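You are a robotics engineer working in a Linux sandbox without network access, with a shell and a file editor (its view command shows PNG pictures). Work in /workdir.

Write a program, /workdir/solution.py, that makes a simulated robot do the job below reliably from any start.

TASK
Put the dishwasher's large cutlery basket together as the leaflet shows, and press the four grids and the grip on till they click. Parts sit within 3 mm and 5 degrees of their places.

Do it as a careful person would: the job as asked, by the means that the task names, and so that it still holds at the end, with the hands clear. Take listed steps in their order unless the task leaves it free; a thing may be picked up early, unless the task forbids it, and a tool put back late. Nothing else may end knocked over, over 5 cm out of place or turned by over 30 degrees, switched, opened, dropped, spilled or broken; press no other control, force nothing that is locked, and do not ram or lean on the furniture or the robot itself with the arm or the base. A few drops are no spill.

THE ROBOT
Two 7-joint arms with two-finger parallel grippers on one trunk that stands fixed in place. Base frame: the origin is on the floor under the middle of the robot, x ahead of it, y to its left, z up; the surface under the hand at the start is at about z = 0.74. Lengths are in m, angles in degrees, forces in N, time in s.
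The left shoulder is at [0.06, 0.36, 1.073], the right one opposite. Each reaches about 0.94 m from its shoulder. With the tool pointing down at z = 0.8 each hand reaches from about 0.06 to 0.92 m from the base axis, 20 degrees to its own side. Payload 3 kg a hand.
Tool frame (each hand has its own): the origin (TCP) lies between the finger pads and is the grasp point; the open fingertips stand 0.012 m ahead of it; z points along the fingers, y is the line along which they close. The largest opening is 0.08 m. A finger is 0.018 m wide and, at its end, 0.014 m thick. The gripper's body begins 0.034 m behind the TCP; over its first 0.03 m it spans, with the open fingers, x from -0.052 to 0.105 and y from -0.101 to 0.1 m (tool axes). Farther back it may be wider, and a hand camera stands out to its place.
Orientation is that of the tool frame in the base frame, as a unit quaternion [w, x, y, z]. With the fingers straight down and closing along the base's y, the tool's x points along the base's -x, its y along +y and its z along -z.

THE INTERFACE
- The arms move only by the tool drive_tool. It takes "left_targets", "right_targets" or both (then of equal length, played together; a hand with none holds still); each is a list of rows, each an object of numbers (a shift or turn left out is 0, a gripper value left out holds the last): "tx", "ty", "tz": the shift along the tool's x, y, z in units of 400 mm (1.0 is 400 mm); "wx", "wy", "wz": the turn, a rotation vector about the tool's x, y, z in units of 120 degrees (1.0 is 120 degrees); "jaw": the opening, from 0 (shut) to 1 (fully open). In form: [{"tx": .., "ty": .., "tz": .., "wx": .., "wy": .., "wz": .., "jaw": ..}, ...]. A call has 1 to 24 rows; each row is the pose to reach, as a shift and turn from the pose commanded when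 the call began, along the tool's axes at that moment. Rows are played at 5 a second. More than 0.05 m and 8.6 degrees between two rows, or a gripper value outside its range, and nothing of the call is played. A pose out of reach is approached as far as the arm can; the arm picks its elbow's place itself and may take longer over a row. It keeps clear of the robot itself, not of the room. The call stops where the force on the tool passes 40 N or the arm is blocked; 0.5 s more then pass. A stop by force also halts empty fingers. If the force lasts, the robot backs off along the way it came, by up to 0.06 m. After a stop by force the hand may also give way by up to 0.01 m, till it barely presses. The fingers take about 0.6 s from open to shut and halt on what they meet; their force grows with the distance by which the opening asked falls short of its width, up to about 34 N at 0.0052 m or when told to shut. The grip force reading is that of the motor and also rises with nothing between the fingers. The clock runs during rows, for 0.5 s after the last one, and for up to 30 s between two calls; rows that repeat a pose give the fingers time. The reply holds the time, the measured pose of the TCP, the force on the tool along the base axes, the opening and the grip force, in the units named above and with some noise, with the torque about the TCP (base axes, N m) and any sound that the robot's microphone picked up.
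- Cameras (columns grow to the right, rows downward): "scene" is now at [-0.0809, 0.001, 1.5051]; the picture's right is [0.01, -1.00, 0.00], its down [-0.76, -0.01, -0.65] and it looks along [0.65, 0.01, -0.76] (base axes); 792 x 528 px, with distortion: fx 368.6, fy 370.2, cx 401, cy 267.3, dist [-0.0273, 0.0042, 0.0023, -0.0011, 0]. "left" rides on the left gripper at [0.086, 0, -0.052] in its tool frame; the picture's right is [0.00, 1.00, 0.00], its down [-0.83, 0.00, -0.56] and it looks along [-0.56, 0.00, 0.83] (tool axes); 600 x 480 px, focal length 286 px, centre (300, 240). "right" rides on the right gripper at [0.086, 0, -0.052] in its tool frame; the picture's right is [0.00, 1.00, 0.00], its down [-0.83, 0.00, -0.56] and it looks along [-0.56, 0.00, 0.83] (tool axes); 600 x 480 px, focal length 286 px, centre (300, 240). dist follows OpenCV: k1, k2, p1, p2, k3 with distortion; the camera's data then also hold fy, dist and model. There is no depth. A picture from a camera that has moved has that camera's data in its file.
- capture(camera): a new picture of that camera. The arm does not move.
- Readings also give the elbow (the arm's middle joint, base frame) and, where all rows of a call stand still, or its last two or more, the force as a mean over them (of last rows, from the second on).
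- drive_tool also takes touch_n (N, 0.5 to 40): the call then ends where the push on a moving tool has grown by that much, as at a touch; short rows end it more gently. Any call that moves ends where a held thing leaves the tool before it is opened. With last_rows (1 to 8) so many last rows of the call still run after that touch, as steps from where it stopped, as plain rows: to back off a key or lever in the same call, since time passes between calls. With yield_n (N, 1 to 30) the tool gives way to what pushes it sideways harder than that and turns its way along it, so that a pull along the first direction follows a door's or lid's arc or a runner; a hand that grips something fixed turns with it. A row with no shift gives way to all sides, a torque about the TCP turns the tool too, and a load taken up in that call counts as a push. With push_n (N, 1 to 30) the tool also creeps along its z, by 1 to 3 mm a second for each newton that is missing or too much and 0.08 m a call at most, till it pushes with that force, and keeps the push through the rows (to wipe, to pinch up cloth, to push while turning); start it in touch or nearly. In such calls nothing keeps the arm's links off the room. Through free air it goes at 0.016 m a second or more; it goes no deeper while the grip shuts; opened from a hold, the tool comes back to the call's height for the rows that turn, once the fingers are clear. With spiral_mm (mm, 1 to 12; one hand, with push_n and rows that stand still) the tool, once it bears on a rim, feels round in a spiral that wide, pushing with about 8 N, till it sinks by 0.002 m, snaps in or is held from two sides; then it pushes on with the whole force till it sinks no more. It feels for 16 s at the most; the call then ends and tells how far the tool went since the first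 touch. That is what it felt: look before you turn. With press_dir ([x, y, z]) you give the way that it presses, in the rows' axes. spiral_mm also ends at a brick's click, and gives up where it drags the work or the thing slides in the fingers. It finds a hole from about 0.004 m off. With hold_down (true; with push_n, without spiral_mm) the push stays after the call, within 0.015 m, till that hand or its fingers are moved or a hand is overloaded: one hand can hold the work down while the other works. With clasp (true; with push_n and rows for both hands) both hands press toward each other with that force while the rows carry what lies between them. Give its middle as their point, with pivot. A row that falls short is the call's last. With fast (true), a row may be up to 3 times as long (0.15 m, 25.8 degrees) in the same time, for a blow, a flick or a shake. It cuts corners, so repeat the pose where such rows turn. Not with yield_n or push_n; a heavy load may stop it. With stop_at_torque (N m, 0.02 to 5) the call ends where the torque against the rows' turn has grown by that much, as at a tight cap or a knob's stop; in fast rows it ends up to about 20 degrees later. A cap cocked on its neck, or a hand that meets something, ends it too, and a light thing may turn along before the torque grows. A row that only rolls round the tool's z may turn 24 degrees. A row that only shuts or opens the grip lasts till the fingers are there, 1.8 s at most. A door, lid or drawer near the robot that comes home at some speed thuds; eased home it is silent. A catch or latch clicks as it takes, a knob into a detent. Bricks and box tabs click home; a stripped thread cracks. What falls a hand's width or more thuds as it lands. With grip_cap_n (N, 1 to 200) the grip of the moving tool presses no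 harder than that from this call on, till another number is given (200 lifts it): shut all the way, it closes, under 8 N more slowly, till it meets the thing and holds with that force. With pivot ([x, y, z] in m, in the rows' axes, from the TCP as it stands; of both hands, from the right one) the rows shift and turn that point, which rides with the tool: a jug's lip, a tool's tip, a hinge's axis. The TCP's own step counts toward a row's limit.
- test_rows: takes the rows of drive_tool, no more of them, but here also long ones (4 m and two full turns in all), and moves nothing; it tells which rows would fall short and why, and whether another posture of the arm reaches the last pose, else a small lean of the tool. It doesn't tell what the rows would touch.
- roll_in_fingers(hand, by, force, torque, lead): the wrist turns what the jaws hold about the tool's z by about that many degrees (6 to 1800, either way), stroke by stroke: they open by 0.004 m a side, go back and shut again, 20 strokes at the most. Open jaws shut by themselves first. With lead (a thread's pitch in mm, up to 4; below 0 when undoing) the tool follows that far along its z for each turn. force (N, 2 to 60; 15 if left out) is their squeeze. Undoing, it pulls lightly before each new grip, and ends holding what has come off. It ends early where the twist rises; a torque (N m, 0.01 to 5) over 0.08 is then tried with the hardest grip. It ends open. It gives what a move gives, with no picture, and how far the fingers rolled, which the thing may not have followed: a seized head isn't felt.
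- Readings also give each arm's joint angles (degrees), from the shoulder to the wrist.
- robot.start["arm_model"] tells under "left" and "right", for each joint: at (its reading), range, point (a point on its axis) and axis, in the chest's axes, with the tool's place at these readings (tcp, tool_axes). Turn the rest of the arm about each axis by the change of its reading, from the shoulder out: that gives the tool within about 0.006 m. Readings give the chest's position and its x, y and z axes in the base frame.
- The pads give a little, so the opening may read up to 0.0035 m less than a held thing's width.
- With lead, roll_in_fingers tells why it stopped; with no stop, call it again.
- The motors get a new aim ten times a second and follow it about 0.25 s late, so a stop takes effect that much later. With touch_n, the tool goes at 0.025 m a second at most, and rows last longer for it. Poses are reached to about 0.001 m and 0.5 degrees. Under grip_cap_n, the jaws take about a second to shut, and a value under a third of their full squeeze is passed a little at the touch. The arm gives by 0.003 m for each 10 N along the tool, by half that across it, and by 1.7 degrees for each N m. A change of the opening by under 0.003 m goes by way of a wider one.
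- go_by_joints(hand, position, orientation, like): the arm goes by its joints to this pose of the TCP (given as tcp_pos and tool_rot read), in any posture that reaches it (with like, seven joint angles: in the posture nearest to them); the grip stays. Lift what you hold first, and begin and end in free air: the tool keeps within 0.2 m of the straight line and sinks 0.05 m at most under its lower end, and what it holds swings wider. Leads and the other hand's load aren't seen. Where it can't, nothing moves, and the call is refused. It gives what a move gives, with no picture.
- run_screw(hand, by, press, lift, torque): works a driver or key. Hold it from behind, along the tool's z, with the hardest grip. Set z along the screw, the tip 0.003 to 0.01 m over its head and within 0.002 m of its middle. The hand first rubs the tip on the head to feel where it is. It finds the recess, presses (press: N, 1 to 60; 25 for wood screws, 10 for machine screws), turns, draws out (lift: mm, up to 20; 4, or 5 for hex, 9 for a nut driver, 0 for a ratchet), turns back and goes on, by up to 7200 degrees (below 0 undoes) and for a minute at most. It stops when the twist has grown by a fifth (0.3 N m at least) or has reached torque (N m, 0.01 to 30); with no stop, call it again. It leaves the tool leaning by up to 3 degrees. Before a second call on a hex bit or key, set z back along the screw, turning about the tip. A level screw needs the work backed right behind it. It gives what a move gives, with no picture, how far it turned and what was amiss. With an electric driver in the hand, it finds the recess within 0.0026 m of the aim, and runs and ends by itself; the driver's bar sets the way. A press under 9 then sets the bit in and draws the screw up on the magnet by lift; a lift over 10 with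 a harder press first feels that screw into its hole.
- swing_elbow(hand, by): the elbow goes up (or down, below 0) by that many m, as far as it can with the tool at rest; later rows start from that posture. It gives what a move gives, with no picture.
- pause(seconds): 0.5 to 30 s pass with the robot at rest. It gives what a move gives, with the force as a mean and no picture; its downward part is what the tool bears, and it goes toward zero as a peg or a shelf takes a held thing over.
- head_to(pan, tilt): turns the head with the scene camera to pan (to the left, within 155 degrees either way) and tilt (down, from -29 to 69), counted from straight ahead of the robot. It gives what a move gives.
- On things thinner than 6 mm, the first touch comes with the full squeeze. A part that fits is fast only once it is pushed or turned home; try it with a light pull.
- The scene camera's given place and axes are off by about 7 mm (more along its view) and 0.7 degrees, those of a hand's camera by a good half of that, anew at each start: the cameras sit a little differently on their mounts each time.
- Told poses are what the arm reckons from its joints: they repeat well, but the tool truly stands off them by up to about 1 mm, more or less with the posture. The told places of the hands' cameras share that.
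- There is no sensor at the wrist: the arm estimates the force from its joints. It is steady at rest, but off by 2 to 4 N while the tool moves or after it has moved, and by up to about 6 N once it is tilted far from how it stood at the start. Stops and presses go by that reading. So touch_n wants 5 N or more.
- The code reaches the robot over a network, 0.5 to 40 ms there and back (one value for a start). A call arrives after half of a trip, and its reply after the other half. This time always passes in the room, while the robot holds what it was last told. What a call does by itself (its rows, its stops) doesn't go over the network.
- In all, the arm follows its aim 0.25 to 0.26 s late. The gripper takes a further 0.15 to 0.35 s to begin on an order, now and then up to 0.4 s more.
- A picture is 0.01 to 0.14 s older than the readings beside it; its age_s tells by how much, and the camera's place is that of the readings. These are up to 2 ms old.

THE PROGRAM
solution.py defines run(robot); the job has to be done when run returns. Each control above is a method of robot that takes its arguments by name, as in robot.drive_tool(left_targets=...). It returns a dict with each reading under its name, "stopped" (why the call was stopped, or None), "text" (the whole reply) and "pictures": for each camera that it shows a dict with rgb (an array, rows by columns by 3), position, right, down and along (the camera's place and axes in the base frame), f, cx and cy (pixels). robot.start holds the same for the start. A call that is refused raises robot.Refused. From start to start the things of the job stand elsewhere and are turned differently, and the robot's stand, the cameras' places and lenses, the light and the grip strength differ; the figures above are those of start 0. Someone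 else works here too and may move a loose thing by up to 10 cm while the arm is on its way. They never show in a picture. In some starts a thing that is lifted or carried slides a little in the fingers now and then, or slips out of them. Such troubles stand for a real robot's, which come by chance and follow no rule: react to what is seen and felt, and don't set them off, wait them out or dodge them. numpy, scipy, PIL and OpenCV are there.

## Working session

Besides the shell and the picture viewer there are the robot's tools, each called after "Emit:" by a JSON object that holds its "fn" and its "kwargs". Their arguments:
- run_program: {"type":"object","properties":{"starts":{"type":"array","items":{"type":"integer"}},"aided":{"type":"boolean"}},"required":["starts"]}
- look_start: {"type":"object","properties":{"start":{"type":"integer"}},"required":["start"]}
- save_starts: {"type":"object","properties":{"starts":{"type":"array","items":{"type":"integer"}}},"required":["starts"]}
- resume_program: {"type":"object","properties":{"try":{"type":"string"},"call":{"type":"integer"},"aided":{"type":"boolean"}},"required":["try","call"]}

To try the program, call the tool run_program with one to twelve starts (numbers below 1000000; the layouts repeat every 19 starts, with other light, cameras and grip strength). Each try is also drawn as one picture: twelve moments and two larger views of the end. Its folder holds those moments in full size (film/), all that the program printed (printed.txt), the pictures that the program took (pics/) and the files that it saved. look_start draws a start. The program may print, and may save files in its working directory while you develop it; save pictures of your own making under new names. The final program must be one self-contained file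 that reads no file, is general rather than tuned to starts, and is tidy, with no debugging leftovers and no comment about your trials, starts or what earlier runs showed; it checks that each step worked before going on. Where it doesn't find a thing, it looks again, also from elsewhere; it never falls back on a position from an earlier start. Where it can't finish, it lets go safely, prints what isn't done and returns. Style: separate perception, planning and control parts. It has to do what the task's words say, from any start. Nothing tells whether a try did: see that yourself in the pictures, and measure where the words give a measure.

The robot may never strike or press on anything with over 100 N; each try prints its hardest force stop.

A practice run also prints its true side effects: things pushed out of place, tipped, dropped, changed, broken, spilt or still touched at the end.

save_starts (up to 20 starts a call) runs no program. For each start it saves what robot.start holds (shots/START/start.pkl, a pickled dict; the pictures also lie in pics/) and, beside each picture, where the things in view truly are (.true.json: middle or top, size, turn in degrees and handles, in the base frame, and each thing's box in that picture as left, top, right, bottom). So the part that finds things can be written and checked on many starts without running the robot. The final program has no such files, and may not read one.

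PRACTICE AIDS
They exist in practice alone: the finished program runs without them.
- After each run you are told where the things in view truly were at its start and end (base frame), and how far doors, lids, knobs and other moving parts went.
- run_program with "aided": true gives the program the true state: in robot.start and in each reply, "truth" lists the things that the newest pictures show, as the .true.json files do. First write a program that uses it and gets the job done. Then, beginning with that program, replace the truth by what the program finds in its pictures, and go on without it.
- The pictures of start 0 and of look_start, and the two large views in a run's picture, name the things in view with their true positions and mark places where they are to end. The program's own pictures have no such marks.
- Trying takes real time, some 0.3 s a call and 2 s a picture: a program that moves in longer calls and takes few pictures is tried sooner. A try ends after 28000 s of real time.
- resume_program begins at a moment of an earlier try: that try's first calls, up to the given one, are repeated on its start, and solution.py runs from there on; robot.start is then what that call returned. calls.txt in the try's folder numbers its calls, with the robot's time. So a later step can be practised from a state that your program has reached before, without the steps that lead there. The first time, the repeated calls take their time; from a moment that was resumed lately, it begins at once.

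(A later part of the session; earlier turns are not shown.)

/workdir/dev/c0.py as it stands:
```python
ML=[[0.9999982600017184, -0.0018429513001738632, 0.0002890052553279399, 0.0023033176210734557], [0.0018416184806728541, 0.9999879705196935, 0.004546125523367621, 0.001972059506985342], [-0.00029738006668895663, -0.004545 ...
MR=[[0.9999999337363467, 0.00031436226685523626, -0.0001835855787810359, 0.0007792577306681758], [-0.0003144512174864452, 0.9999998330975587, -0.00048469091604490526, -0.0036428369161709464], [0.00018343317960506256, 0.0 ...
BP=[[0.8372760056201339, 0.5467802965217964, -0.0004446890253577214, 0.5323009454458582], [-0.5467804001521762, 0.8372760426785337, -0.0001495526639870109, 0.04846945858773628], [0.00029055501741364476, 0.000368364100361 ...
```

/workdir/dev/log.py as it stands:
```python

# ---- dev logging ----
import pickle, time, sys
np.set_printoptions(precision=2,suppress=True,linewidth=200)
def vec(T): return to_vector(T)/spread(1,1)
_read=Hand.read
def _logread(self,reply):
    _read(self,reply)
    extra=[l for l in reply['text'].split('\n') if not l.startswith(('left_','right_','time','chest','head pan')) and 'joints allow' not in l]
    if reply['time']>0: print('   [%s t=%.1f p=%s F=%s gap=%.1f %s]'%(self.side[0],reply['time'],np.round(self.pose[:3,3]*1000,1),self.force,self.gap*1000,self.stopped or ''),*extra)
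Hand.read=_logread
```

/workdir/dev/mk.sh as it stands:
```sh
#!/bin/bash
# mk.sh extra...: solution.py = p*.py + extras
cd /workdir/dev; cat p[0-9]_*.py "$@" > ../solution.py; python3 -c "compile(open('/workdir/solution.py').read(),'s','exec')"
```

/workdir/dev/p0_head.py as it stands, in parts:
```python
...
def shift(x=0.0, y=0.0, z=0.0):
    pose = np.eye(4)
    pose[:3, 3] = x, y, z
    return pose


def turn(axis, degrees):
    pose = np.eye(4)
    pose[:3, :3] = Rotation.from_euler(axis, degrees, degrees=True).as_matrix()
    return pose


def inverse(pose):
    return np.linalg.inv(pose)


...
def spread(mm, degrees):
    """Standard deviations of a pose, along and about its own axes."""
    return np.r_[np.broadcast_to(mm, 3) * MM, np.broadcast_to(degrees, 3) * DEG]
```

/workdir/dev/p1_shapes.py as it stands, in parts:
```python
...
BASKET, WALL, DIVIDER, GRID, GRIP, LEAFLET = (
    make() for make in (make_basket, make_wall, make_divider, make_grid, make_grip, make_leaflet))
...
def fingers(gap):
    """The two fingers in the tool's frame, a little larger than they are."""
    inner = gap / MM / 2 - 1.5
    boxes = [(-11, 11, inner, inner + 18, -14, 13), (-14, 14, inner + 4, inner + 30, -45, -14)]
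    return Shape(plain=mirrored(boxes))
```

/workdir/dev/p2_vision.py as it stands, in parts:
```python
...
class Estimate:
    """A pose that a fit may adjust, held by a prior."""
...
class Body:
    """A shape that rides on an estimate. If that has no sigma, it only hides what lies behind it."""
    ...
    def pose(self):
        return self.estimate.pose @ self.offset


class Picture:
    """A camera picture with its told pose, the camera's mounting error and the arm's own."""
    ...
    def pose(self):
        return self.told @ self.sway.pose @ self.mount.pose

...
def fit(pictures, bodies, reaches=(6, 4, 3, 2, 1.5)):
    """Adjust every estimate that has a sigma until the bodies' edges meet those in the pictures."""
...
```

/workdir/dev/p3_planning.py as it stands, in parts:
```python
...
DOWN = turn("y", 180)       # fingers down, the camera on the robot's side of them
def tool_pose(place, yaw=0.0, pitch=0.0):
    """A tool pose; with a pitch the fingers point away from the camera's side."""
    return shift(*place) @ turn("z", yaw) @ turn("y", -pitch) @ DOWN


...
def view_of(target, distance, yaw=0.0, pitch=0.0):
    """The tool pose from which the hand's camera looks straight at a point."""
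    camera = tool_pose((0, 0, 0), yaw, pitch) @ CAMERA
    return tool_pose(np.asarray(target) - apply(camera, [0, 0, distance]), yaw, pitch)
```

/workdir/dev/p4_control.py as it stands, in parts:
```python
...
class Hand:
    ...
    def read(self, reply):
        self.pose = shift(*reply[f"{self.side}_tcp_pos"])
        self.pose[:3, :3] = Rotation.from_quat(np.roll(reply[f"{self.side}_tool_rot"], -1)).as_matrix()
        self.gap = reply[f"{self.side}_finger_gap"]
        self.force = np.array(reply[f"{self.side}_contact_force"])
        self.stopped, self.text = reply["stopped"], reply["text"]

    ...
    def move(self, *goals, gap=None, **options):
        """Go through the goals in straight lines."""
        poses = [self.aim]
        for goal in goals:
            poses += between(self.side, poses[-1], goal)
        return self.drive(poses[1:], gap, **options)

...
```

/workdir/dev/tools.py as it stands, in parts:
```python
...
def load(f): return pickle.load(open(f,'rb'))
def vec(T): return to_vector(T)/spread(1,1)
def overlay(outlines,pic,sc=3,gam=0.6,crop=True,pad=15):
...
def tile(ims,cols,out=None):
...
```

View /workdir/runs/009_start0/film.png

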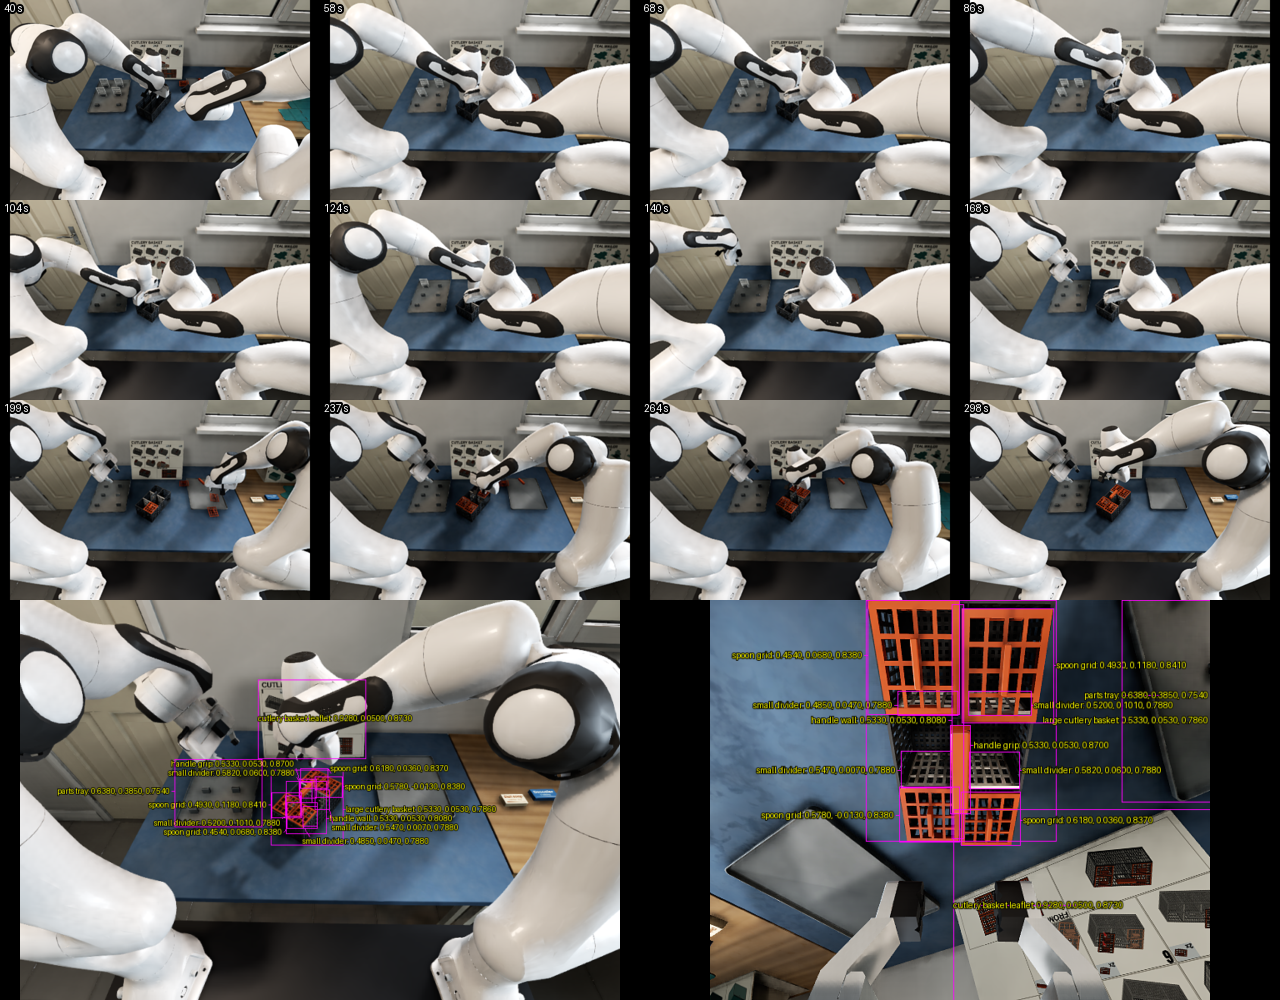

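```bash
cd /workdir/dev
cat > g6.py <<'EOF'
from tools import *
exec(open('c0.py').read())
M={'l':Estimate(np.array(ML)),'r':Estimate(np.array(MR))}
def P(n,gap=.004):
    d=load('../runs/009_start0/'+n+'.pkl'); h=n[-1] if n[-2]=='_' else 'r'
    p=Picture(d['pic'],M[h],[Body(fingers(gap),Estimate(d['pose']))]); p.tool=d['pose']; p.truth=d['truth']; return p
ims=[]
seats=[(-1,-1),(-1,1),(1,-1),(1,1)]
for n in range(4):
    p=P('g%d_a_r'%n); t=[o for o in p.truth if o['name'].startswith('large')][0]
    B=Body(BASKET.shape,Estimate(shift(*t['centre'][:2],.74)@turn('z',t['yaw']),spread([3,3,.5],[.1,.1,2])))
    occ=[Body(WALL.shape,Estimate(B.pose@shift(z=.004)))]+[Body(DIVIDER.shape,Estimate(B.pose@shift(x,y,.004)@turn('z',90))) for x in (-.037,.037) for y in (-.0315,.0315)]+[Body(GRID.shape,Estimate(B.pose@shift(a*.0738,b*.0315,.084))) for a,b in seats[:n]]
    W=Body(GRID.shape,Estimate(p.tool@inverse(shift(z=.0245)@DOWN),spread([3,1,3],[1,2,1])))
    o=fit([p],[B,W]+occ); print(t['centre'],t['yaw'],vec(B.pose),B.support,B.count,B.estimate.error/spread(1,1))
    ims.append(overlay(o,p,1,crop=False))
tile(ims,2,'a')
EOF
python3 g6.py
```

```text
[0.531, 0.053, 0.786] -33.0 [531.61  54.48 740.54   0.01  -0.27 -32.58] 0.7688073394495413 419 [0.07 0.11 0.09 0.07 0.04 0.04]
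[0.532, 0.054, 0.786] -33.0 [532.17  54.81 740.53  -0.06  -0.06 -32.57] 0.6185286103542235 227 [0.12 0.12 0.13 0.08 0.05 0.06]
[0.532, 0.055, 0.786] -33.0 [532.94  55.52 740.42   0.04  -0.08 -32.93] 0.6861143523920653 588 [0.06 0.07 0.08 0.07 0.05 0.02]
[0.535, 0.056, 0.786] -32.0 [535.23  55.81 740.02  -0.04  -0.03 -32.29] 0.6247240618101545 283 [0.1  0.08 0.09 0.08 0.08 0.03]
```

View /workdir/pics/a.png

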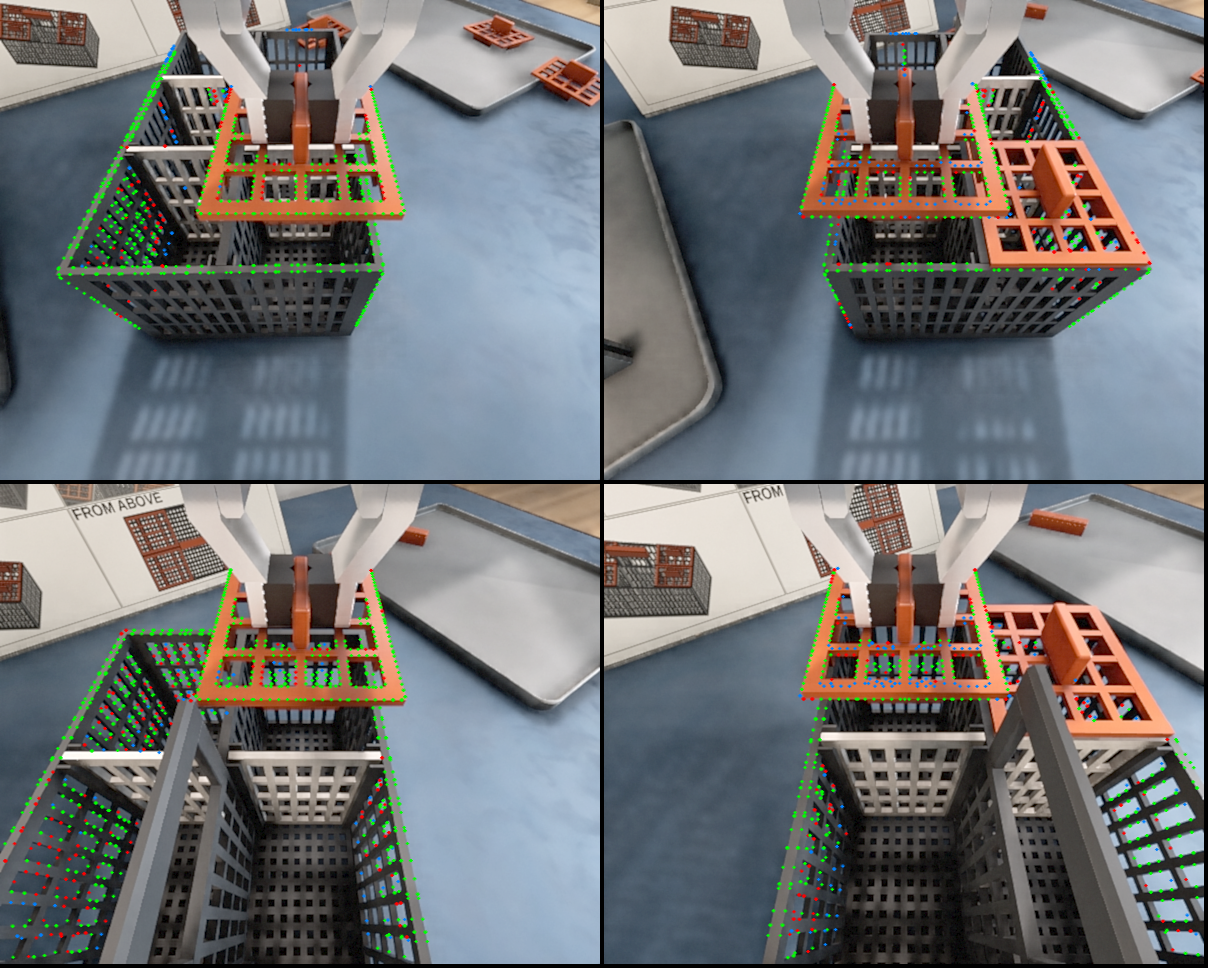

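```bash
cd /workdir/dev
cat > e8.py <<'EOF'
def snap(h,name):
    r=h.robot.capture(camera=h.side); pickle.dump(dict(pic=r['pictures'][h.side],pose=h.pose,truth=r.get('truth')),open(name+'.pkl','wb'))
def run(robot):
    L,R=Hand(robot,'left'),Hand(robot,'right')
    R.move(view_of([.66,-.35,.76],.48,0,0)); snap(R,'r0')
    L.move(view_of([.66,.4,.79],.48,0,12)); snap(L,'l0')
    L.move(view_of([.64,.06,.79],.5,-10,10)); snap(L,'l1')
    L.move(tool_pose([.38,.5,1.1]))
    R.move(view_of([.66,-.08,.76],.48,10,0)); snap(R,'r1')
EOF
./mk.sh log.py e8.py
```

```text
(no output)
```

Emit:
{"fn": "run_program", "kwargs": {"starts": [0,1,2,3,4,5,6,7,8,9,10,11], "aided": true}}

```text
start 0: the program ran to its end; ended at 11 s after 9 calls; force stops 0; side effects: none; picture: runs/010_start0/film.png
truly, at the start (base frame, m): large cutlery basket middle [0.533, 0.048, 0.786], turned -33.0 degrees; handle wall middle [0.534, 0.379, 0.808], turned -87.0 degrees; small divider middle [0.626, 0.439, 0.788], turned -87.0 degrees; small divider middle [0.631, 0.329, 0.788], turned -87.0 degrees; small divider middle [0.721, 0.444, 0.788], turned -87.0 degrees; small divider middle [0.726, 0.334, 0.788], turned -87.0 degrees; spoon grid middle [0.77, -0.174, 0.756], turned -93.0 degrees; spoon grid middle [0.688, -0.294, 0.756], turned 169.0 degrees; spoon grid middle [0.619, -0.386, 0.756], turned -7.0 degrees; spoon grid middle [0.489, -0.346, 0.756], turned 5.0 degrees; handle grip middle [0.799, -0.321, 0.752], turned 29.0 degrees; parts tray middle [0.677, -0.327, 0.746], turned -89.0 degrees; parts tray middle [0.639, 0.385, 0.754], turned -87.0 degrees
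truly, at the end (base frame, m): large cutlery basket middle [0.533, 0.048, 0.786], turned -33.0 degrees; handle wall middle [0.534, 0.379, 0.808], turned -87.0 degrees; small divider middle [0.626, 0.439, 0.788], turned -87.0 degrees; small divider middle [0.631, 0.329, 0.788], turned -87.0 degrees; small divider middle [0.721, 0.444, 0.788], turned -87.0 degrees; small divider middle [0.726, 0.334, 0.788], turned -87.0 degrees; spoon grid middle [0.77, -0.174, 0.756], turned -93.0 degrees; spoon grid middle [0.688, -0.294, 0.756], turned 169.0 degrees; spoon grid middle [0.619, -0.386, 0.756], turned -7.0 degrees; spoon grid middle [0.489, -0.346, 0.756], turned 5.0 degrees; handle grip middle [0.799, -0.321, 0.752], turned 29.0 degrees
   [r t=1.8 p=[ 476.2 -350.  1105.2] F=[-2.4  0.6 -0.8] gap=80.1 ]
   [l t=3.9 p=[ 408.9  399.8 1089.9] F=[ 0.5 -0.7  1.7] gap=80.1 ]
   [l t=6.3 p=[ 389.2  103.5 1112.5] F=[ 1.2 -2.7  0.2] gap=80.1 ]
   [l t=9.4 p=[ 379.1  499.9 1100.1] F=[-0.4 -2.7  2.3] gap=80.1 ]
   [r t=11.3 p=[ 479.5 -111.5 1105.3] F=[-2.2  0.7  0.1] gap=80.1 ]

start 1: the program ran to its end; ended at 11 s after 9 calls; force stops 0; side effects: none; picture: runs/010_start1/film.png
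truly, at the start (base frame, m): large cutlery basket middle [0.536, 0.075, 0.786], turned 9.0 degrees; handle wall middle [0.527, 0.416, 0.808], turned -97.0 degrees; small divider middle [0.628, 0.459, 0.788], turned -97.0 degrees; small divider middle [0.615, 0.35, 0.788], turned -97.0 degrees; small divider middle [0.722, 0.448, 0.788], turned -97.0 degrees; small divider middle [0.709, 0.339, 0.788], turned -97.0 degrees; spoon grid middle [0.752, -0.173, 0.755], turned 60.0 degrees; spoon grid middle [0.612, -0.077, 0.752], turned 98.0 degrees; spoon grid middle [0.775, -0.385, 0.757], turned 119.0 degrees; spoon grid middle [0.454, -0.242, 0.755], turned 135.0 degrees; handle grip middle [0.889, -0.24, 0.748], turned -111.0 degrees; parts tray middle [0.653, -0.337, 0.746], turned -93.0 degrees; parts tray middle [0.631, 0.404, 0.754], turned -97.0 degrees
truly, at the end (base frame, m): large cutlery basket middle [0.536, 0.075, 0.786], turned 9.0 degrees; handle wall middle [0.527, 0.416, 0.808], turned -97.0 degrees; small divider middle [0.628, 0.459, 0.788], turned -97.0 degrees; small divider middle [0.615, 0.35, 0.788], turned -97.0 degrees; small divider middle [0.722, 0.448, 0.788], turned -97.0 degrees; small divider middle [0.709, 0.339, 0.788], turned -97.0 degrees; spoon grid middle [0.752, -0.173, 0.755], turned 60.0 degrees; spoon grid middle [0.612, -0.077, 0.752], turned 98.0 degrees; spoon grid middle [0.775, -0.385, 0.757], turned 119.0 degrees; spoon grid middle [0.454, -0.242, 0.755], turned 135.0 degrees; handle grip middle [0.889, -0.24, 0.748], turned -111.0 degrees; parts tray middle [0.631, 0.404, 0.754], turned -97.0 degrees
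   [r t=1.6 p=[ 476.7 -350.5 1105.4] F=[0.8 0.  0.3] gap=79.9 ]
   [l t=3.3 p=[ 408.8  399.4 1089.3] F=[ 0.6 -1.   1. ] gap=79.9 ]
   [l t=5.6 p=[ 389.3  103.1 1112.8] F=[-1.1  0.   1.3] gap=79.9 ]
   [l t=8.7 p=[ 379.7  499.9 1100. ] F=[ 0.3 -1.   0.1] gap=79.9 ]
   [r t=10.6 p=[ 479.1 -111.8 1105.5] F=[0.6 0.2 0.2] gap=79.9 ]

start 2: the program ran to its end; ended at 11 s after 9 calls; force stops 0; side effects: none; picture: runs/010_start2/film.png
truly, at the start (base frame, m): large cutlery basket middle [0.62, -0.025, 0.786], turned -161.0 degrees; handle wall middle [0.522, 0.283, 0.808], turned -85.0 degrees; small divider middle [0.612, 0.346, 0.788], turned -85.0 degrees; small divider middle [0.622, 0.236, 0.788], turned -85.0 degrees; small divider middle [0.707, 0.354, 0.788], turned -85.0 degrees; small divider middle [0.716, 0.244, 0.788], turned -85.0 degrees; spoon grid middle [0.533, -0.407, 0.758], turned 85.0 degrees; spoon grid middle [0.845, -0.446, 0.758], turned -56.0 degrees; spoon grid middle [0.476, -0.267, 0.752], turned -132.0 degrees; spoon grid middle [0.606, -0.522, 0.756], turned 42.0 degrees; handle grip middle [0.759, -0.55, 0.752], turned -142.0 degrees; parts tray middle [0.627, 0.292, 0.754], turned -85.0 degrees; parts tray middle [0.674, -0.461, 0.746], turned -93.0 degrees
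truly, at the end (base frame, m): large cutlery basket middle [0.62, -0.025, 0.786], turned -161.0 degrees; handle wall middle [0.522, 0.283, 0.808], turned -85.0 degrees; small divider middle [0.612, 0.346, 0.788], turned -85.0 degrees; small divider middle [0.622, 0.236, 0.788], turned -85.0 degrees; small divider middle [0.707, 0.354, 0.788], turned -85.0 degrees; small divider middle [0.716, 0.244, 0.788], turned -85.0 degrees; spoon grid middle [0.533, -0.407, 0.758], turned 85.0 degrees; spoon grid middle [0.845, -0.446, 0.758], turned -56.0 degrees; spoon grid middle [0.476, -0.267, 0.752], turned -132.0 degrees; spoon grid middle [0.606, -0.522, 0.756], turned 42.0 degrees; handle grip middle [0.759, -0.55, 0.752], turned -142.0 degrees
   [r t=1.4 p=[ 476.1 -350.1 1104.9] F=[-1.2  1.2  0. ] gap=80.0 ]
   [l t=3.6 p=[ 408.5  399.7 1089.4] F=[-0.1 -0.2 -1.7] gap=80.0 ]
   [l t=5.9 p=[ 389.4  103.6 1112.7] F=[ 1.1  0.7 -0.4] gap=80.0 ]
   [l t=9.0 p=[ 379.7  499.9 1099.6] F=[ 2.3 -0.5 -0.1] gap=80.0 ]
   [r t=10.9 p=[ 479.4 -111.1 1105.7] F=[-2.5 -0.1 -0.1] gap=80.0 ]

start 3: the program ran to its end; ended at 13 s after 9 calls; force stops 0; side effects: none; picture: runs/010_start3/film.png
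truly, at the start (base frame, m): large cutlery basket middle [0.622, 0.019, 0.786], turned -36.0 degrees; handle wall middle [0.593, 0.387, 0.808], turned -91.0 degrees; small divider middle [0.689, 0.44, 0.788], turned -91.0 degrees; small divider middle [0.687, 0.33, 0.788], turned -91.0 degrees; small divider middle [0.784, 0.439, 0.788], turned -91.0 degrees; small divider middle [0.782, 0.329, 0.788], turned -91.0 degrees; spoon grid middle [0.547, -0.191, 0.755], turned 58.0 degrees; spoon grid middle [0.663, -0.278, 0.757], turned 133.0 degrees; spoon grid middle [0.718, -0.458, 0.757], turned -163.0 degrees; spoon grid middle [0.593, -0.39, 0.756], turned 135.0 degrees; handle grip middle [0.83, -0.349, 0.752], turned -149.0 degrees; parts tray middle [0.707, -0.366, 0.746], turned -95.0 degrees; parts tray middle [0.698, 0.385, 0.754], turned -91.0 degrees; cutlery basket leaflet middle [0.951, 0.006, 0.873], turned -90.0 degrees
truly, at the end (base frame, m): large cutlery basket middle [0.622, 0.019, 0.786], turned -36.0 degrees; handle wall middle [0.593, 0.387, 0.808], turned -91.0 degrees; small divider middle [0.689, 0.44, 0.788], turned -91.0 degrees; small divider middle [0.687, 0.33, 0.788], turned -91.0 degrees; small divider middle [0.784, 0.439, 0.788], turned -91.0 degrees; small divider middle [0.782, 0.329, 0.788], turned -91.0 degrees; spoon grid middle [0.547, -0.191, 0.755], turned 58.0 degrees; spoon grid middle [0.663, -0.278, 0.757], turned 133.0 degrees; spoon grid middle [0.718, -0.458, 0.757], turned -163.0 degrees; spoon grid middle [0.593, -0.39, 0.756], turned 135.0 degrees; handle grip middle [0.83, -0.349, 0.752], turned -149.0 degrees
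   [r t=1.9 p=[ 477.5 -349.9 1105.2] F=[-3.   0.7 -0.8] gap=80.0 ]
   [l t=4.5 p=[ 409.3  399.3 1089.6] F=[ 0.5 -0.3 -1. ] gap=80.0 ]
   [l t=6.9 p=[ 390.2  104.1 1112.3] F=[-0.5 -1.2  0.3] gap=80.0 ]
   [l t=9.9 p=[ 380.1  500.5 1100.3] F=[ 1.1  0.7 -1.2] gap=80.0 ]
   [r t=12.6 p=[ 479.7 -112.4 1104.7] F=[-0.4  1.1 -1.1] gap=80.0 ]

start 4: the program ran to its end; ended at 12 s after 9 calls; force stops 0; side effects: none; picture: runs/010_start4/film.png
truly, at the start (base frame, m): large cutlery basket middle [0.679, -0.015, 0.786], turned -85.0 degrees; handle wall middle [0.528, 0.304, 0.808], turned -88.0 degrees; small divider middle [0.621, 0.363, 0.788], turned -88.0 degrees; small divider middle [0.626, 0.253, 0.788], turned -88.0 degrees; small divider middle [0.716, 0.367, 0.788], turned -88.0 degrees; small divider middle [0.72, 0.257, 0.788], turned -88.0 degrees; spoon grid middle [0.674, -0.244, 0.757], turned 67.0 degrees; spoon grid middle [0.476, 0.057, 0.752], turned -36.0 degrees; spoon grid middle [0.492, -0.315, 0.756], turned 96.0 degrees; spoon grid middle [0.653, -0.465, 0.758], turned 141.0 degrees; handle grip middle [0.522, -0.097, 0.748], turned -7.0 degrees; parts tray middle [0.633, 0.309, 0.754], turned -88.0 degrees; parts tray middle [0.675, -0.333, 0.746], turned -92.0 degrees
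truly, at the end (base frame, m): large cutlery basket middle [0.679, -0.015, 0.786], turned -85.0 degrees; handle wall middle [0.528, 0.304, 0.808], turned -88.0 degrees; small divider middle [0.621, 0.363, 0.788], turned -88.0 degrees; small divider middle [0.626, 0.253, 0.788], turned -88.0 degrees; small divider middle [0.716, 0.367, 0.788], turned -88.0 degrees; small divider middle [0.72, 0.257, 0.788], turned -88.0 degrees; spoon grid middle [0.674, -0.244, 0.757], turned 67.0 degrees; spoon grid middle [0.476, 0.057, 0.752], turned -36.0 degrees; spoon grid middle [0.492, -0.315, 0.756], turned 96.0 degrees; spoon grid middle [0.653, -0.465, 0.758], turned 141.0 degrees; handle grip middle [0.522, -0.097, 0.748], turned -7.0 degrees
   [r t=1.6 p=[ 476.9 -350.5 1105.1] F=[-0.5  0.8 -1.8] gap=80.0 ]
   [l t=3.5 p=[ 408.4  400.  1089.4] F=[-1.4 -1.3  0.7] gap=80.0 ]
   [l t=5.8 p=[ 389.3  103.9 1112.6] F=[-0.1  0.9  0.3] gap=80.0 ]
   [l t=9.5 p=[ 379.6  499.6 1100.4] F=[-1.   0.6 -0.4] gap=80.0 ]
   [r t=12.2 p=[ 479.4 -112.2 1105.4] F=[-2.  -0.2 -2.9] gap=80.0 ]

start 5: the program ran to its end; ended at 12 s after 9 calls; force stops 0; side effects: none; picture: runs/010_start5/film.png
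truly, at the start (base frame, m): large cutlery basket middle [0.463, 0.021, 0.786], turned -24.0 degrees; handle wall middle [0.566, 0.428, 0.808], turned -97.0 degrees; small divider middle [0.668, 0.471, 0.788], turned -97.0 degrees; small divider middle [0.653, 0.362, 0.788], turned -97.0 degrees; small divider middle [0.762, 0.458, 0.788], turned -97.0 degrees; small divider middle [0.748, 0.349, 0.788], turned -97.0 degrees; spoon grid middle [0.688, -0.338, 0.756], turned 164.0 degrees; spoon grid middle [0.756, -0.205, 0.758], turned 152.0 degrees; spoon grid middle [0.646, -0.169, 0.755], turned -141.0 degrees; spoon grid middle [0.72, -0.463, 0.758], turned -145.0 degrees; handle grip middle [0.581, -0.354, 0.752], turned 155.0 degrees; parts tray middle [0.683, -0.334, 0.746], turned -91.0 degrees; parts tray middle [0.671, 0.415, 0.754], turned -97.0 degrees
truly, at the end (base frame, m): large cutlery basket middle [0.463, 0.021, 0.786], turned -24.0 degrees; handle wall middle [0.566, 0.428, 0.808], turned -97.0 degrees; small divider middle [0.668, 0.471, 0.788], turned -97.0 degrees; small divider middle [0.653, 0.362, 0.788], turned -97.0 degrees; small divider middle [0.762, 0.458, 0.788], turned -97.0 degrees; small divider middle [0.748, 0.349, 0.788], turned -97.0 degrees; spoon grid middle [0.688, -0.338, 0.756], turned 164.0 degrees; spoon grid middle [0.756, -0.205, 0.758], turned 152.0 degrees; spoon grid middle [0.646, -0.169, 0.755], turned -141.0 degrees; spoon grid middle [0.72, -0.463, 0.758], turned -145.0 degrees; handle grip middle [0.581, -0.354, 0.752], turned 155.0 degrees
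   [r t=2.3 p=[ 477.4 -349.2 1105.3] F=[ 2.3  1.5 -1.6] gap=79.9 ]
   [l t=4.1 p=[ 409.4  399.5 1088.7] F=[ 0.1  0.5 -1.3] gap=79.9 ]
   [l t=6.5 p=[ 389.6  103.8 1112. ] F=[1.1 1.2 0.5] gap=79.9 ]
   [l t=9.6 p=[ 379.6  499.5 1099.3] F=[ 2.8 -0.5 -0.5] gap=79.9 ]
   [r t=12.3 p=[ 480.6 -112.9 1105. ] F=[ 0.   1.6 -2.8] gap=79.9 ]

start 6: the program ran to its end; ended at 12 s after 9 calls; force stops 0; side effects: none; picture: runs/010_start6/film.png
truly, at the start (base frame, m): large cutlery basket middle [0.535, 0.018, 0.786], turned -152.0 degrees; handle wall middle [0.577, 0.362, 0.808], turned -88.0 degrees; small divider middle [0.671, 0.42, 0.788], turned -88.0 degrees; small divider middle [0.674, 0.311, 0.788], turned -88.0 degrees; small divider middle [0.766, 0.424, 0.788], turned -88.0 degrees; small divider middle [0.769, 0.314, 0.788], turned -88.0 degrees; spoon grid middle [0.513, -0.317, 0.755], turned 47.0 degrees; spoon grid middle [0.578, -0.154, 0.752], turned 128.0 degrees; spoon grid middle [0.689, -0.458, 0.756], turned -100.0 degrees; spoon grid middle [0.728, -0.064, 0.752], turned -7.0 degrees; handle grip middle [0.607, -0.375, 0.752], turned 145.0 degrees; parts tray middle [0.682, 0.366, 0.754], turned -88.0 degrees; parts tray middle [0.703, -0.401, 0.746], turned -100.0 degrees
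truly, at the end (base frame, m): large cutlery basket middle [0.535, 0.018, 0.786], turned -152.0 degrees; handle wall middle [0.577, 0.362, 0.808], turned -88.0 degrees; small divider middle [0.671, 0.42, 0.788], turned -88.0 degrees; small divider middle [0.674, 0.311, 0.788], turned -88.0 degrees; small divider middle [0.766, 0.424, 0.788], turned -88.0 degrees; small divider middle [0.769, 0.314, 0.788], turned -88.0 degrees; spoon grid middle [0.513, -0.317, 0.755], turned 47.0 degrees; spoon grid middle [0.578, -0.154, 0.752], turned 128.0 degrees; spoon grid middle [0.689, -0.458, 0.756], turned -100.0 degrees; spoon grid middle [0.728, -0.064, 0.752], turned -7.0 degrees; handle grip middle [0.607, -0.375, 0.752], turned 145.0 degrees
   [r t=1.6 p=[ 477.  -350.4 1105.5] F=[1.  1.  0.6] gap=79.9 ]
   [l t=3.7 p=[ 409.   399.6 1089.2] F=[ 2.8 -1.6  0.3] gap=79.9 ]
   [l t=6.8 p=[ 389.5  104.7 1112.6] F=[ 0.4 -2.8 -1.9] gap=79.9 ]
   [l t=9.7 p=[ 379.9  501.1 1099.6] F=[ 2.1 -2.3  0.2] gap=79.9 ]
   [r t=11.6 p=[ 479.6 -111.4 1105.4] F=[-0.6  1.1  0.8] gap=79.9 ]

start 7: the program ran to its end; ended at 13 s after 9 calls; force stops 0; side effects: none; picture: runs/010_start7/film.png
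truly, at the start (base frame, m): large cutlery basket middle [0.65, -0.012, 0.786], turned -119.0 degrees; handle wall middle [0.582, 0.38, 0.808], turned -94.0 degrees; small divider middle [0.681, 0.428, 0.788], turned -94.0 degrees; small divider middle [0.673, 0.318, 0.788], turned -94.0 degrees; small divider middle [0.776, 0.421, 0.788], turned -94.0 degrees; small divider middle [0.768, 0.311, 0.788], turned -94.0 degrees; spoon grid middle [0.796, -0.297, 0.756], turned 4.0 degrees; spoon grid middle [0.694, -0.226, 0.755], turned -83.0 degrees; spoon grid middle [0.557, -0.323, 0.758], turned 60.0 degrees; spoon grid middle [0.603, -0.472, 0.757], turned -163.0 degrees; handle grip middle [0.696, -0.432, 0.752], turned -97.0 degrees; parts tray middle [0.722, -0.392, 0.746], turned -88.0 degrees; parts tray middle [0.687, 0.372, 0.754], turned -94.0 degrees
truly, at the end (base frame, m): large cutlery basket middle [0.65, -0.012, 0.786], turned -119.0 degrees; handle wall middle [0.582, 0.38, 0.808], turned -94.0 degrees; small divider middle [0.681, 0.428, 0.788], turned -94.0 degrees; small divider middle [0.673, 0.318, 0.788], turned -94.0 degrees; small divider middle [0.776, 0.421, 0.788], turned -94.0 degrees; small divider middle [0.768, 0.311, 0.788], turned -94.0 degrees; spoon grid middle [0.796, -0.297, 0.756], turned 4.0 degrees; spoon grid middle [0.694, -0.226, 0.755], turned -83.0 degrees; spoon grid middle [0.557, -0.323, 0.758], turned 60.0 degrees; spoon grid middle [0.603, -0.472, 0.757], turned -163.0 degrees; handle grip middle [0.696, -0.432, 0.752], turned -97.0 degrees
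   [r t=1.8 p=[ 476.9 -349.9 1104.7] F=[1.5 0.6 0.3] gap=80.1 ]
   [l t=4.1 p=[ 408.8  399.4 1089. ] F=[0.2 0.1 0.1] gap=80.1 ]
   [l t=7.2 p=[ 389.8  104.2 1112.1] F=[ 1.  -1.   1.5] gap=80.1 ]
   [l t=10.9 p=[ 379.6  499.4 1099.8] F=[-0.1 -0.1  0. ] gap=80.1 ]
   [r t=12.8 p=[ 479.9 -111.7 1105.3] F=[-0.8 -2.   0.3] gap=80.1 ]

start 8: the program ran to its end; ended at 12 s after 9 calls; force stops 0; side effects: none; picture: runs/010_start8/film.png
truly, at the start (base frame, m): large cutlery basket middle [0.702, -0.067, 0.786], turned -81.0 degrees; handle wall middle [0.634, 0.312, 0.808], turned -93.0 degrees; small divider middle [0.732, 0.361, 0.788], turned -93.0 degrees; small divider middle [0.726, 0.251, 0.788], turned -93.0 degrees; small divider middle [0.827, 0.356, 0.788], turned -93.0 degrees; small divider middle [0.821, 0.246, 0.788], turned -93.0 degrees; spoon grid middle [0.868, -0.467, 0.758], turned 5.0 degrees; spoon grid middle [0.552, -0.122, 0.752], turned -117.0 degrees; spoon grid middle [0.658, -0.521, 0.756], turned 99.0 degrees; spoon grid middle [0.544, -0.515, 0.756], turned -1.0 degrees; handle grip middle [0.502, -0.237, 0.748], turned -111.0 degrees; parts tray middle [0.739, 0.306, 0.754], turned -93.0 degrees; parts tray middle [0.726, -0.435, 0.746], turned -89.0 degrees; cutlery basket leaflet middle [0.928, -0.072, 0.873], turned -91.0 degrees
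truly, at the end (base frame, m): large cutlery basket middle [0.702, -0.067, 0.786], turned -81.0 degrees; handle wall middle [0.634, 0.312, 0.808], turned -93.0 degrees; small divider middle [0.732, 0.361, 0.788], turned -93.0 degrees; small divider middle [0.726, 0.251, 0.788], turned -93.0 degrees; small divider middle [0.827, 0.356, 0.788], turned -93.0 degrees; small divider middle [0.821, 0.246, 0.788], turned -93.0 degrees; spoon grid middle [0.868, -0.467, 0.758], turned 5.0 degrees; spoon grid middle [0.552, -0.122, 0.752], turned -117.0 degrees; spoon grid middle [0.658, -0.521, 0.756], turned 99.0 degrees; spoon grid middle [0.544, -0.515, 0.756], turned -1.0 degrees; handle grip middle [0.502, -0.237, 0.748], turned -111.0 degrees
   [r t=1.0 p=[ 477.1 -350.1 1104.6] F=[ 0.2 -1.5  0.5] gap=80.0 ]
   [l t=3.6 p=[ 408.9  399.6 1089.2] F=[-0.4 -0.1  0.3] gap=80.0 ]
   [l t=5.9 p=[ 389.   103.4 1112.8] F=[-1.5  1.6  0.1] gap=80.0 ]
   [l t=8.9 p=[ 379.2  500.1 1099.4] F=[-1.3 -1.7 -0.4] gap=80.0 ]
   [r t=11.6 p=[ 479.8 -112.3 1105.3] F=[-0.5  0.6  0.4] gap=80.0 ]

start 9: the program ran to its end; ended at 11 s after 9 calls; force stops 0; side effects: none; picture: runs/010_start9/film.png
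truly, at the start (base frame, m): large cutlery basket middle [0.644, 0.096, 0.786], turned -6.0 degrees; handle wall middle [0.607, 0.436, 0.808], turned -79.0 degrees; small divider middle [0.69, 0.508, 0.788], turned -79.0 degrees; small divider middle [0.711, 0.4, 0.788], turned -79.0 degrees; small divider middle [0.783, 0.526, 0.788], turned -79.0 degrees; small divider middle [0.804, 0.418, 0.788], turned -79.0 degrees; spoon grid middle [0.765, -0.232, 0.757], turned 77.0 degrees; spoon grid middle [0.701, -0.356, 0.756], turned 95.0 degrees; spoon grid middle [0.826, -0.405, 0.756], turned 0.0 degrees; spoon grid middle [0.607, -0.098, 0.752], turned 84.0 degrees; handle grip middle [0.441, -0.324, 0.748], turned 68.0 degrees; parts tray middle [0.744, -0.32, 0.746], turned -91.0 degrees; parts tray middle [0.71, 0.456, 0.754], turned -79.0 degrees; cutlery basket leaflet middle [0.944, 0.061, 0.873], turned -95.0 degrees
truly, at the end (base frame, m): large cutlery basket middle [0.644, 0.096, 0.786], turned -6.0 degrees; handle wall middle [0.607, 0.436, 0.808], turned -79.0 degrees; small divider middle [0.69, 0.508, 0.788], turned -79.0 degrees; small divider middle [0.711, 0.4, 0.788], turned -79.0 degrees; small divider middle [0.783, 0.526, 0.788], turned -79.0 degrees; small divider middle [0.804, 0.418, 0.788], turned -79.0 degrees; spoon grid middle [0.765, -0.232, 0.757], turned 77.0 degrees; spoon grid middle [0.701, -0.356, 0.756], turned 95.0 degrees; spoon grid middle [0.826, -0.405, 0.756], turned 0.0 degrees; spoon grid middle [0.607, -0.098, 0.752], turned 84.0 degrees; handle grip middle [0.441, -0.324, 0.748], turned 68.0 degrees
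   [r t=1.6 p=[ 476.4 -350.4 1104.7] F=[1.6 2.1 1.3] gap=80.0 ]
   [l t=3.8 p=[ 409.1  399.6 1088.8] F=[ 0.  -0.5  0. ] gap=80.0 ]
   [l t=6.2 p=[ 389.1  103.9 1112.4] F=[-1.9  0.6 -0.2] gap=80.0 ]
   [l t=9.3 p=[ 379.7  500.3 1099.5] F=[-1.9 -1.5 -1.7] gap=80.0 ]
   [r t=11.3 p=[ 479.2 -111.8 1104.7] F=[ 0.9 -0.9 -1.3] gap=80.0 ]

start 10: the program ran to its end; ended at 11 s after 9 calls; force stops 0; side effects: none; picture: runs/010_start10/film.png
truly, at the start (base frame, m): large cutlery basket middle [0.755, 0.006, 0.786], turned 97.0 degrees; handle wall middle [0.611, 0.357, 0.808], turned -94.0 degrees; small divider middle [0.709, 0.405, 0.788], turned -94.0 degrees; small divider middle [0.701, 0.295, 0.788], turned -94.0 degrees; small divider middle [0.804, 0.397, 0.788], turned -94.0 degrees; small divider middle [0.796, 0.288, 0.788], turned -94.0 degrees; spoon grid middle [0.833, -0.338, 0.756], turned 36.0 degrees; spoon grid middle [0.548, 0.034, 0.752], turned -43.0 degrees; spoon grid middle [0.541, -0.271, 0.755], turned 38.0 degrees; spoon grid middle [0.541, -0.427, 0.755], turned 53.0 degrees; handle grip middle [0.645, -0.371, 0.752], turned -24.0 degrees; parts tray middle [0.715, 0.349, 0.754], turned -94.0 degrees; parts tray middle [0.741, -0.4, 0.746], turned -92.0 degrees; cutlery basket leaflet middle [0.953, -0.025, 0.873], turned -89.0 degrees
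truly, at the end (base frame, m): large cutlery basket middle [0.755, 0.006, 0.786], turned 97.0 degrees; handle wall middle [0.611, 0.357, 0.808], turned -94.0 degrees; small divider middle [0.709, 0.405, 0.788], turned -94.0 degrees; small divider middle [0.701, 0.295, 0.788], turned -94.0 degrees; small divider middle [0.804, 0.397, 0.788], turned -94.0 degrees; small divider middle [0.796, 0.288, 0.788], turned -94.0 degrees; spoon grid middle [0.833, -0.338, 0.756], turned 36.0 degrees; spoon grid middle [0.548, 0.034, 0.752], turned -43.0 degrees; spoon grid middle [0.541, -0.271, 0.755], turned 38.0 degrees; spoon grid middle [0.541, -0.427, 0.755], turned 53.0 degrees; handle grip middle [0.645, -0.371, 0.752], turned -24.0 degrees
   [r t=1.4 p=[ 476.4 -350.1 1105.1] F=[-0.4  0.4 -2.4] gap=80.1 ]
   [l t=3.7 p=[ 409.2  399.9 1089.2] F=[ 0.9 -1.6 -1.2] gap=80.1 ]
   [l t=6.1 p=[ 389.2  103.9 1112.4] F=[ 0.8  0.5 -1.6] gap=80.1 ]
   [l t=9.1 p=[ 379.5  500.5 1100.2] F=[ 0.1 -1.6 -0.1] gap=80.1 ]
   [r t=11.0 p=[ 479.6 -111.7 1105.2] F=[-0.6 -3.8 -2.2] gap=80.1 ]

start 11: the program ran to its end; ended at 12 s after 9 calls; force stops 0; side effects: none; picture: runs/010_start11/film.png
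truly, at the start (base frame, m): large cutlery basket middle [0.463, 0.083, 0.786], turned 105.0 degrees; handle wall middle [0.549, 0.405, 0.808], turned -95.0 degrees; small divider middle [0.649, 0.451, 0.788], turned -95.0 degrees; small divider middle [0.639, 0.342, 0.788], turned -95.0 degrees; small divider middle [0.743, 0.443, 0.788], turned -95.0 degrees; small divider middle [0.734, 0.333, 0.788], turned -95.0 degrees; spoon grid middle [0.759, -0.327, 0.756], turned -80.0 degrees; spoon grid middle [0.525, -0.189, 0.758], turned -75.0 degrees; spoon grid middle [0.658, -0.412, 0.758], turned 156.0 degrees; spoon grid middle [0.451, -0.324, 0.756], turned 103.0 degrees; handle grip middle [0.741, -0.235, 0.752], turned -4.0 degrees; parts tray middle [0.631, -0.283, 0.746], turned -85.0 degrees; parts tray middle [0.654, 0.395, 0.754], turned -95.0 degrees
truly, at the end (base frame, m): large cutlery basket middle [0.463, 0.083, 0.786], turned 105.0 degrees; handle wall middle [0.549, 0.405, 0.808], turned -95.0 degrees; small divider middle [0.649, 0.451, 0.788], turned -95.0 degrees; small divider middle [0.639, 0.342, 0.788], turned -95.0 degrees; small divider middle [0.743, 0.443, 0.788], turned -95.0 degrees; small divider middle [0.734, 0.333, 0.788], turned -95.0 degrees; spoon grid middle [0.759, -0.327, 0.756], turned -80.0 degrees; spoon grid middle [0.525, -0.189, 0.758], turned -75.0 degrees; spoon grid middle [0.658, -0.412, 0.758], turned 156.0 degrees; spoon grid middle [0.451, -0.324, 0.756], turned 103.0 degrees; handle grip middle [0.741, -0.235, 0.752], turned -4.0 degrees; parts tray middle [0.631, -0.283, 0.746], turned -85.0 degrees
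   [r t=2.3 p=[ 477.6 -349.6 1104.7] F=[ 0.  -0.7 -0.3] gap=79.9 ]
   [l t=4.0 p=[ 408.8  399.7 1089.6] F=[ 0.4 -0.5  0.6] gap=79.9 ]
   [l t=6.3 p=[ 389.5  103.6 1111.6] F=[0.2 1.9 0.1] gap=79.9 ]
   [l t=9.2 p=[ 379.9  500.2 1099.6] F=[ 0.8 -1.3 -0.2] gap=79.9 ]
   [r t=11.9 p=[ 480.  -112.4 1104.4] F=[ 0.2 -1.   1. ] gap=79.9 ]
```

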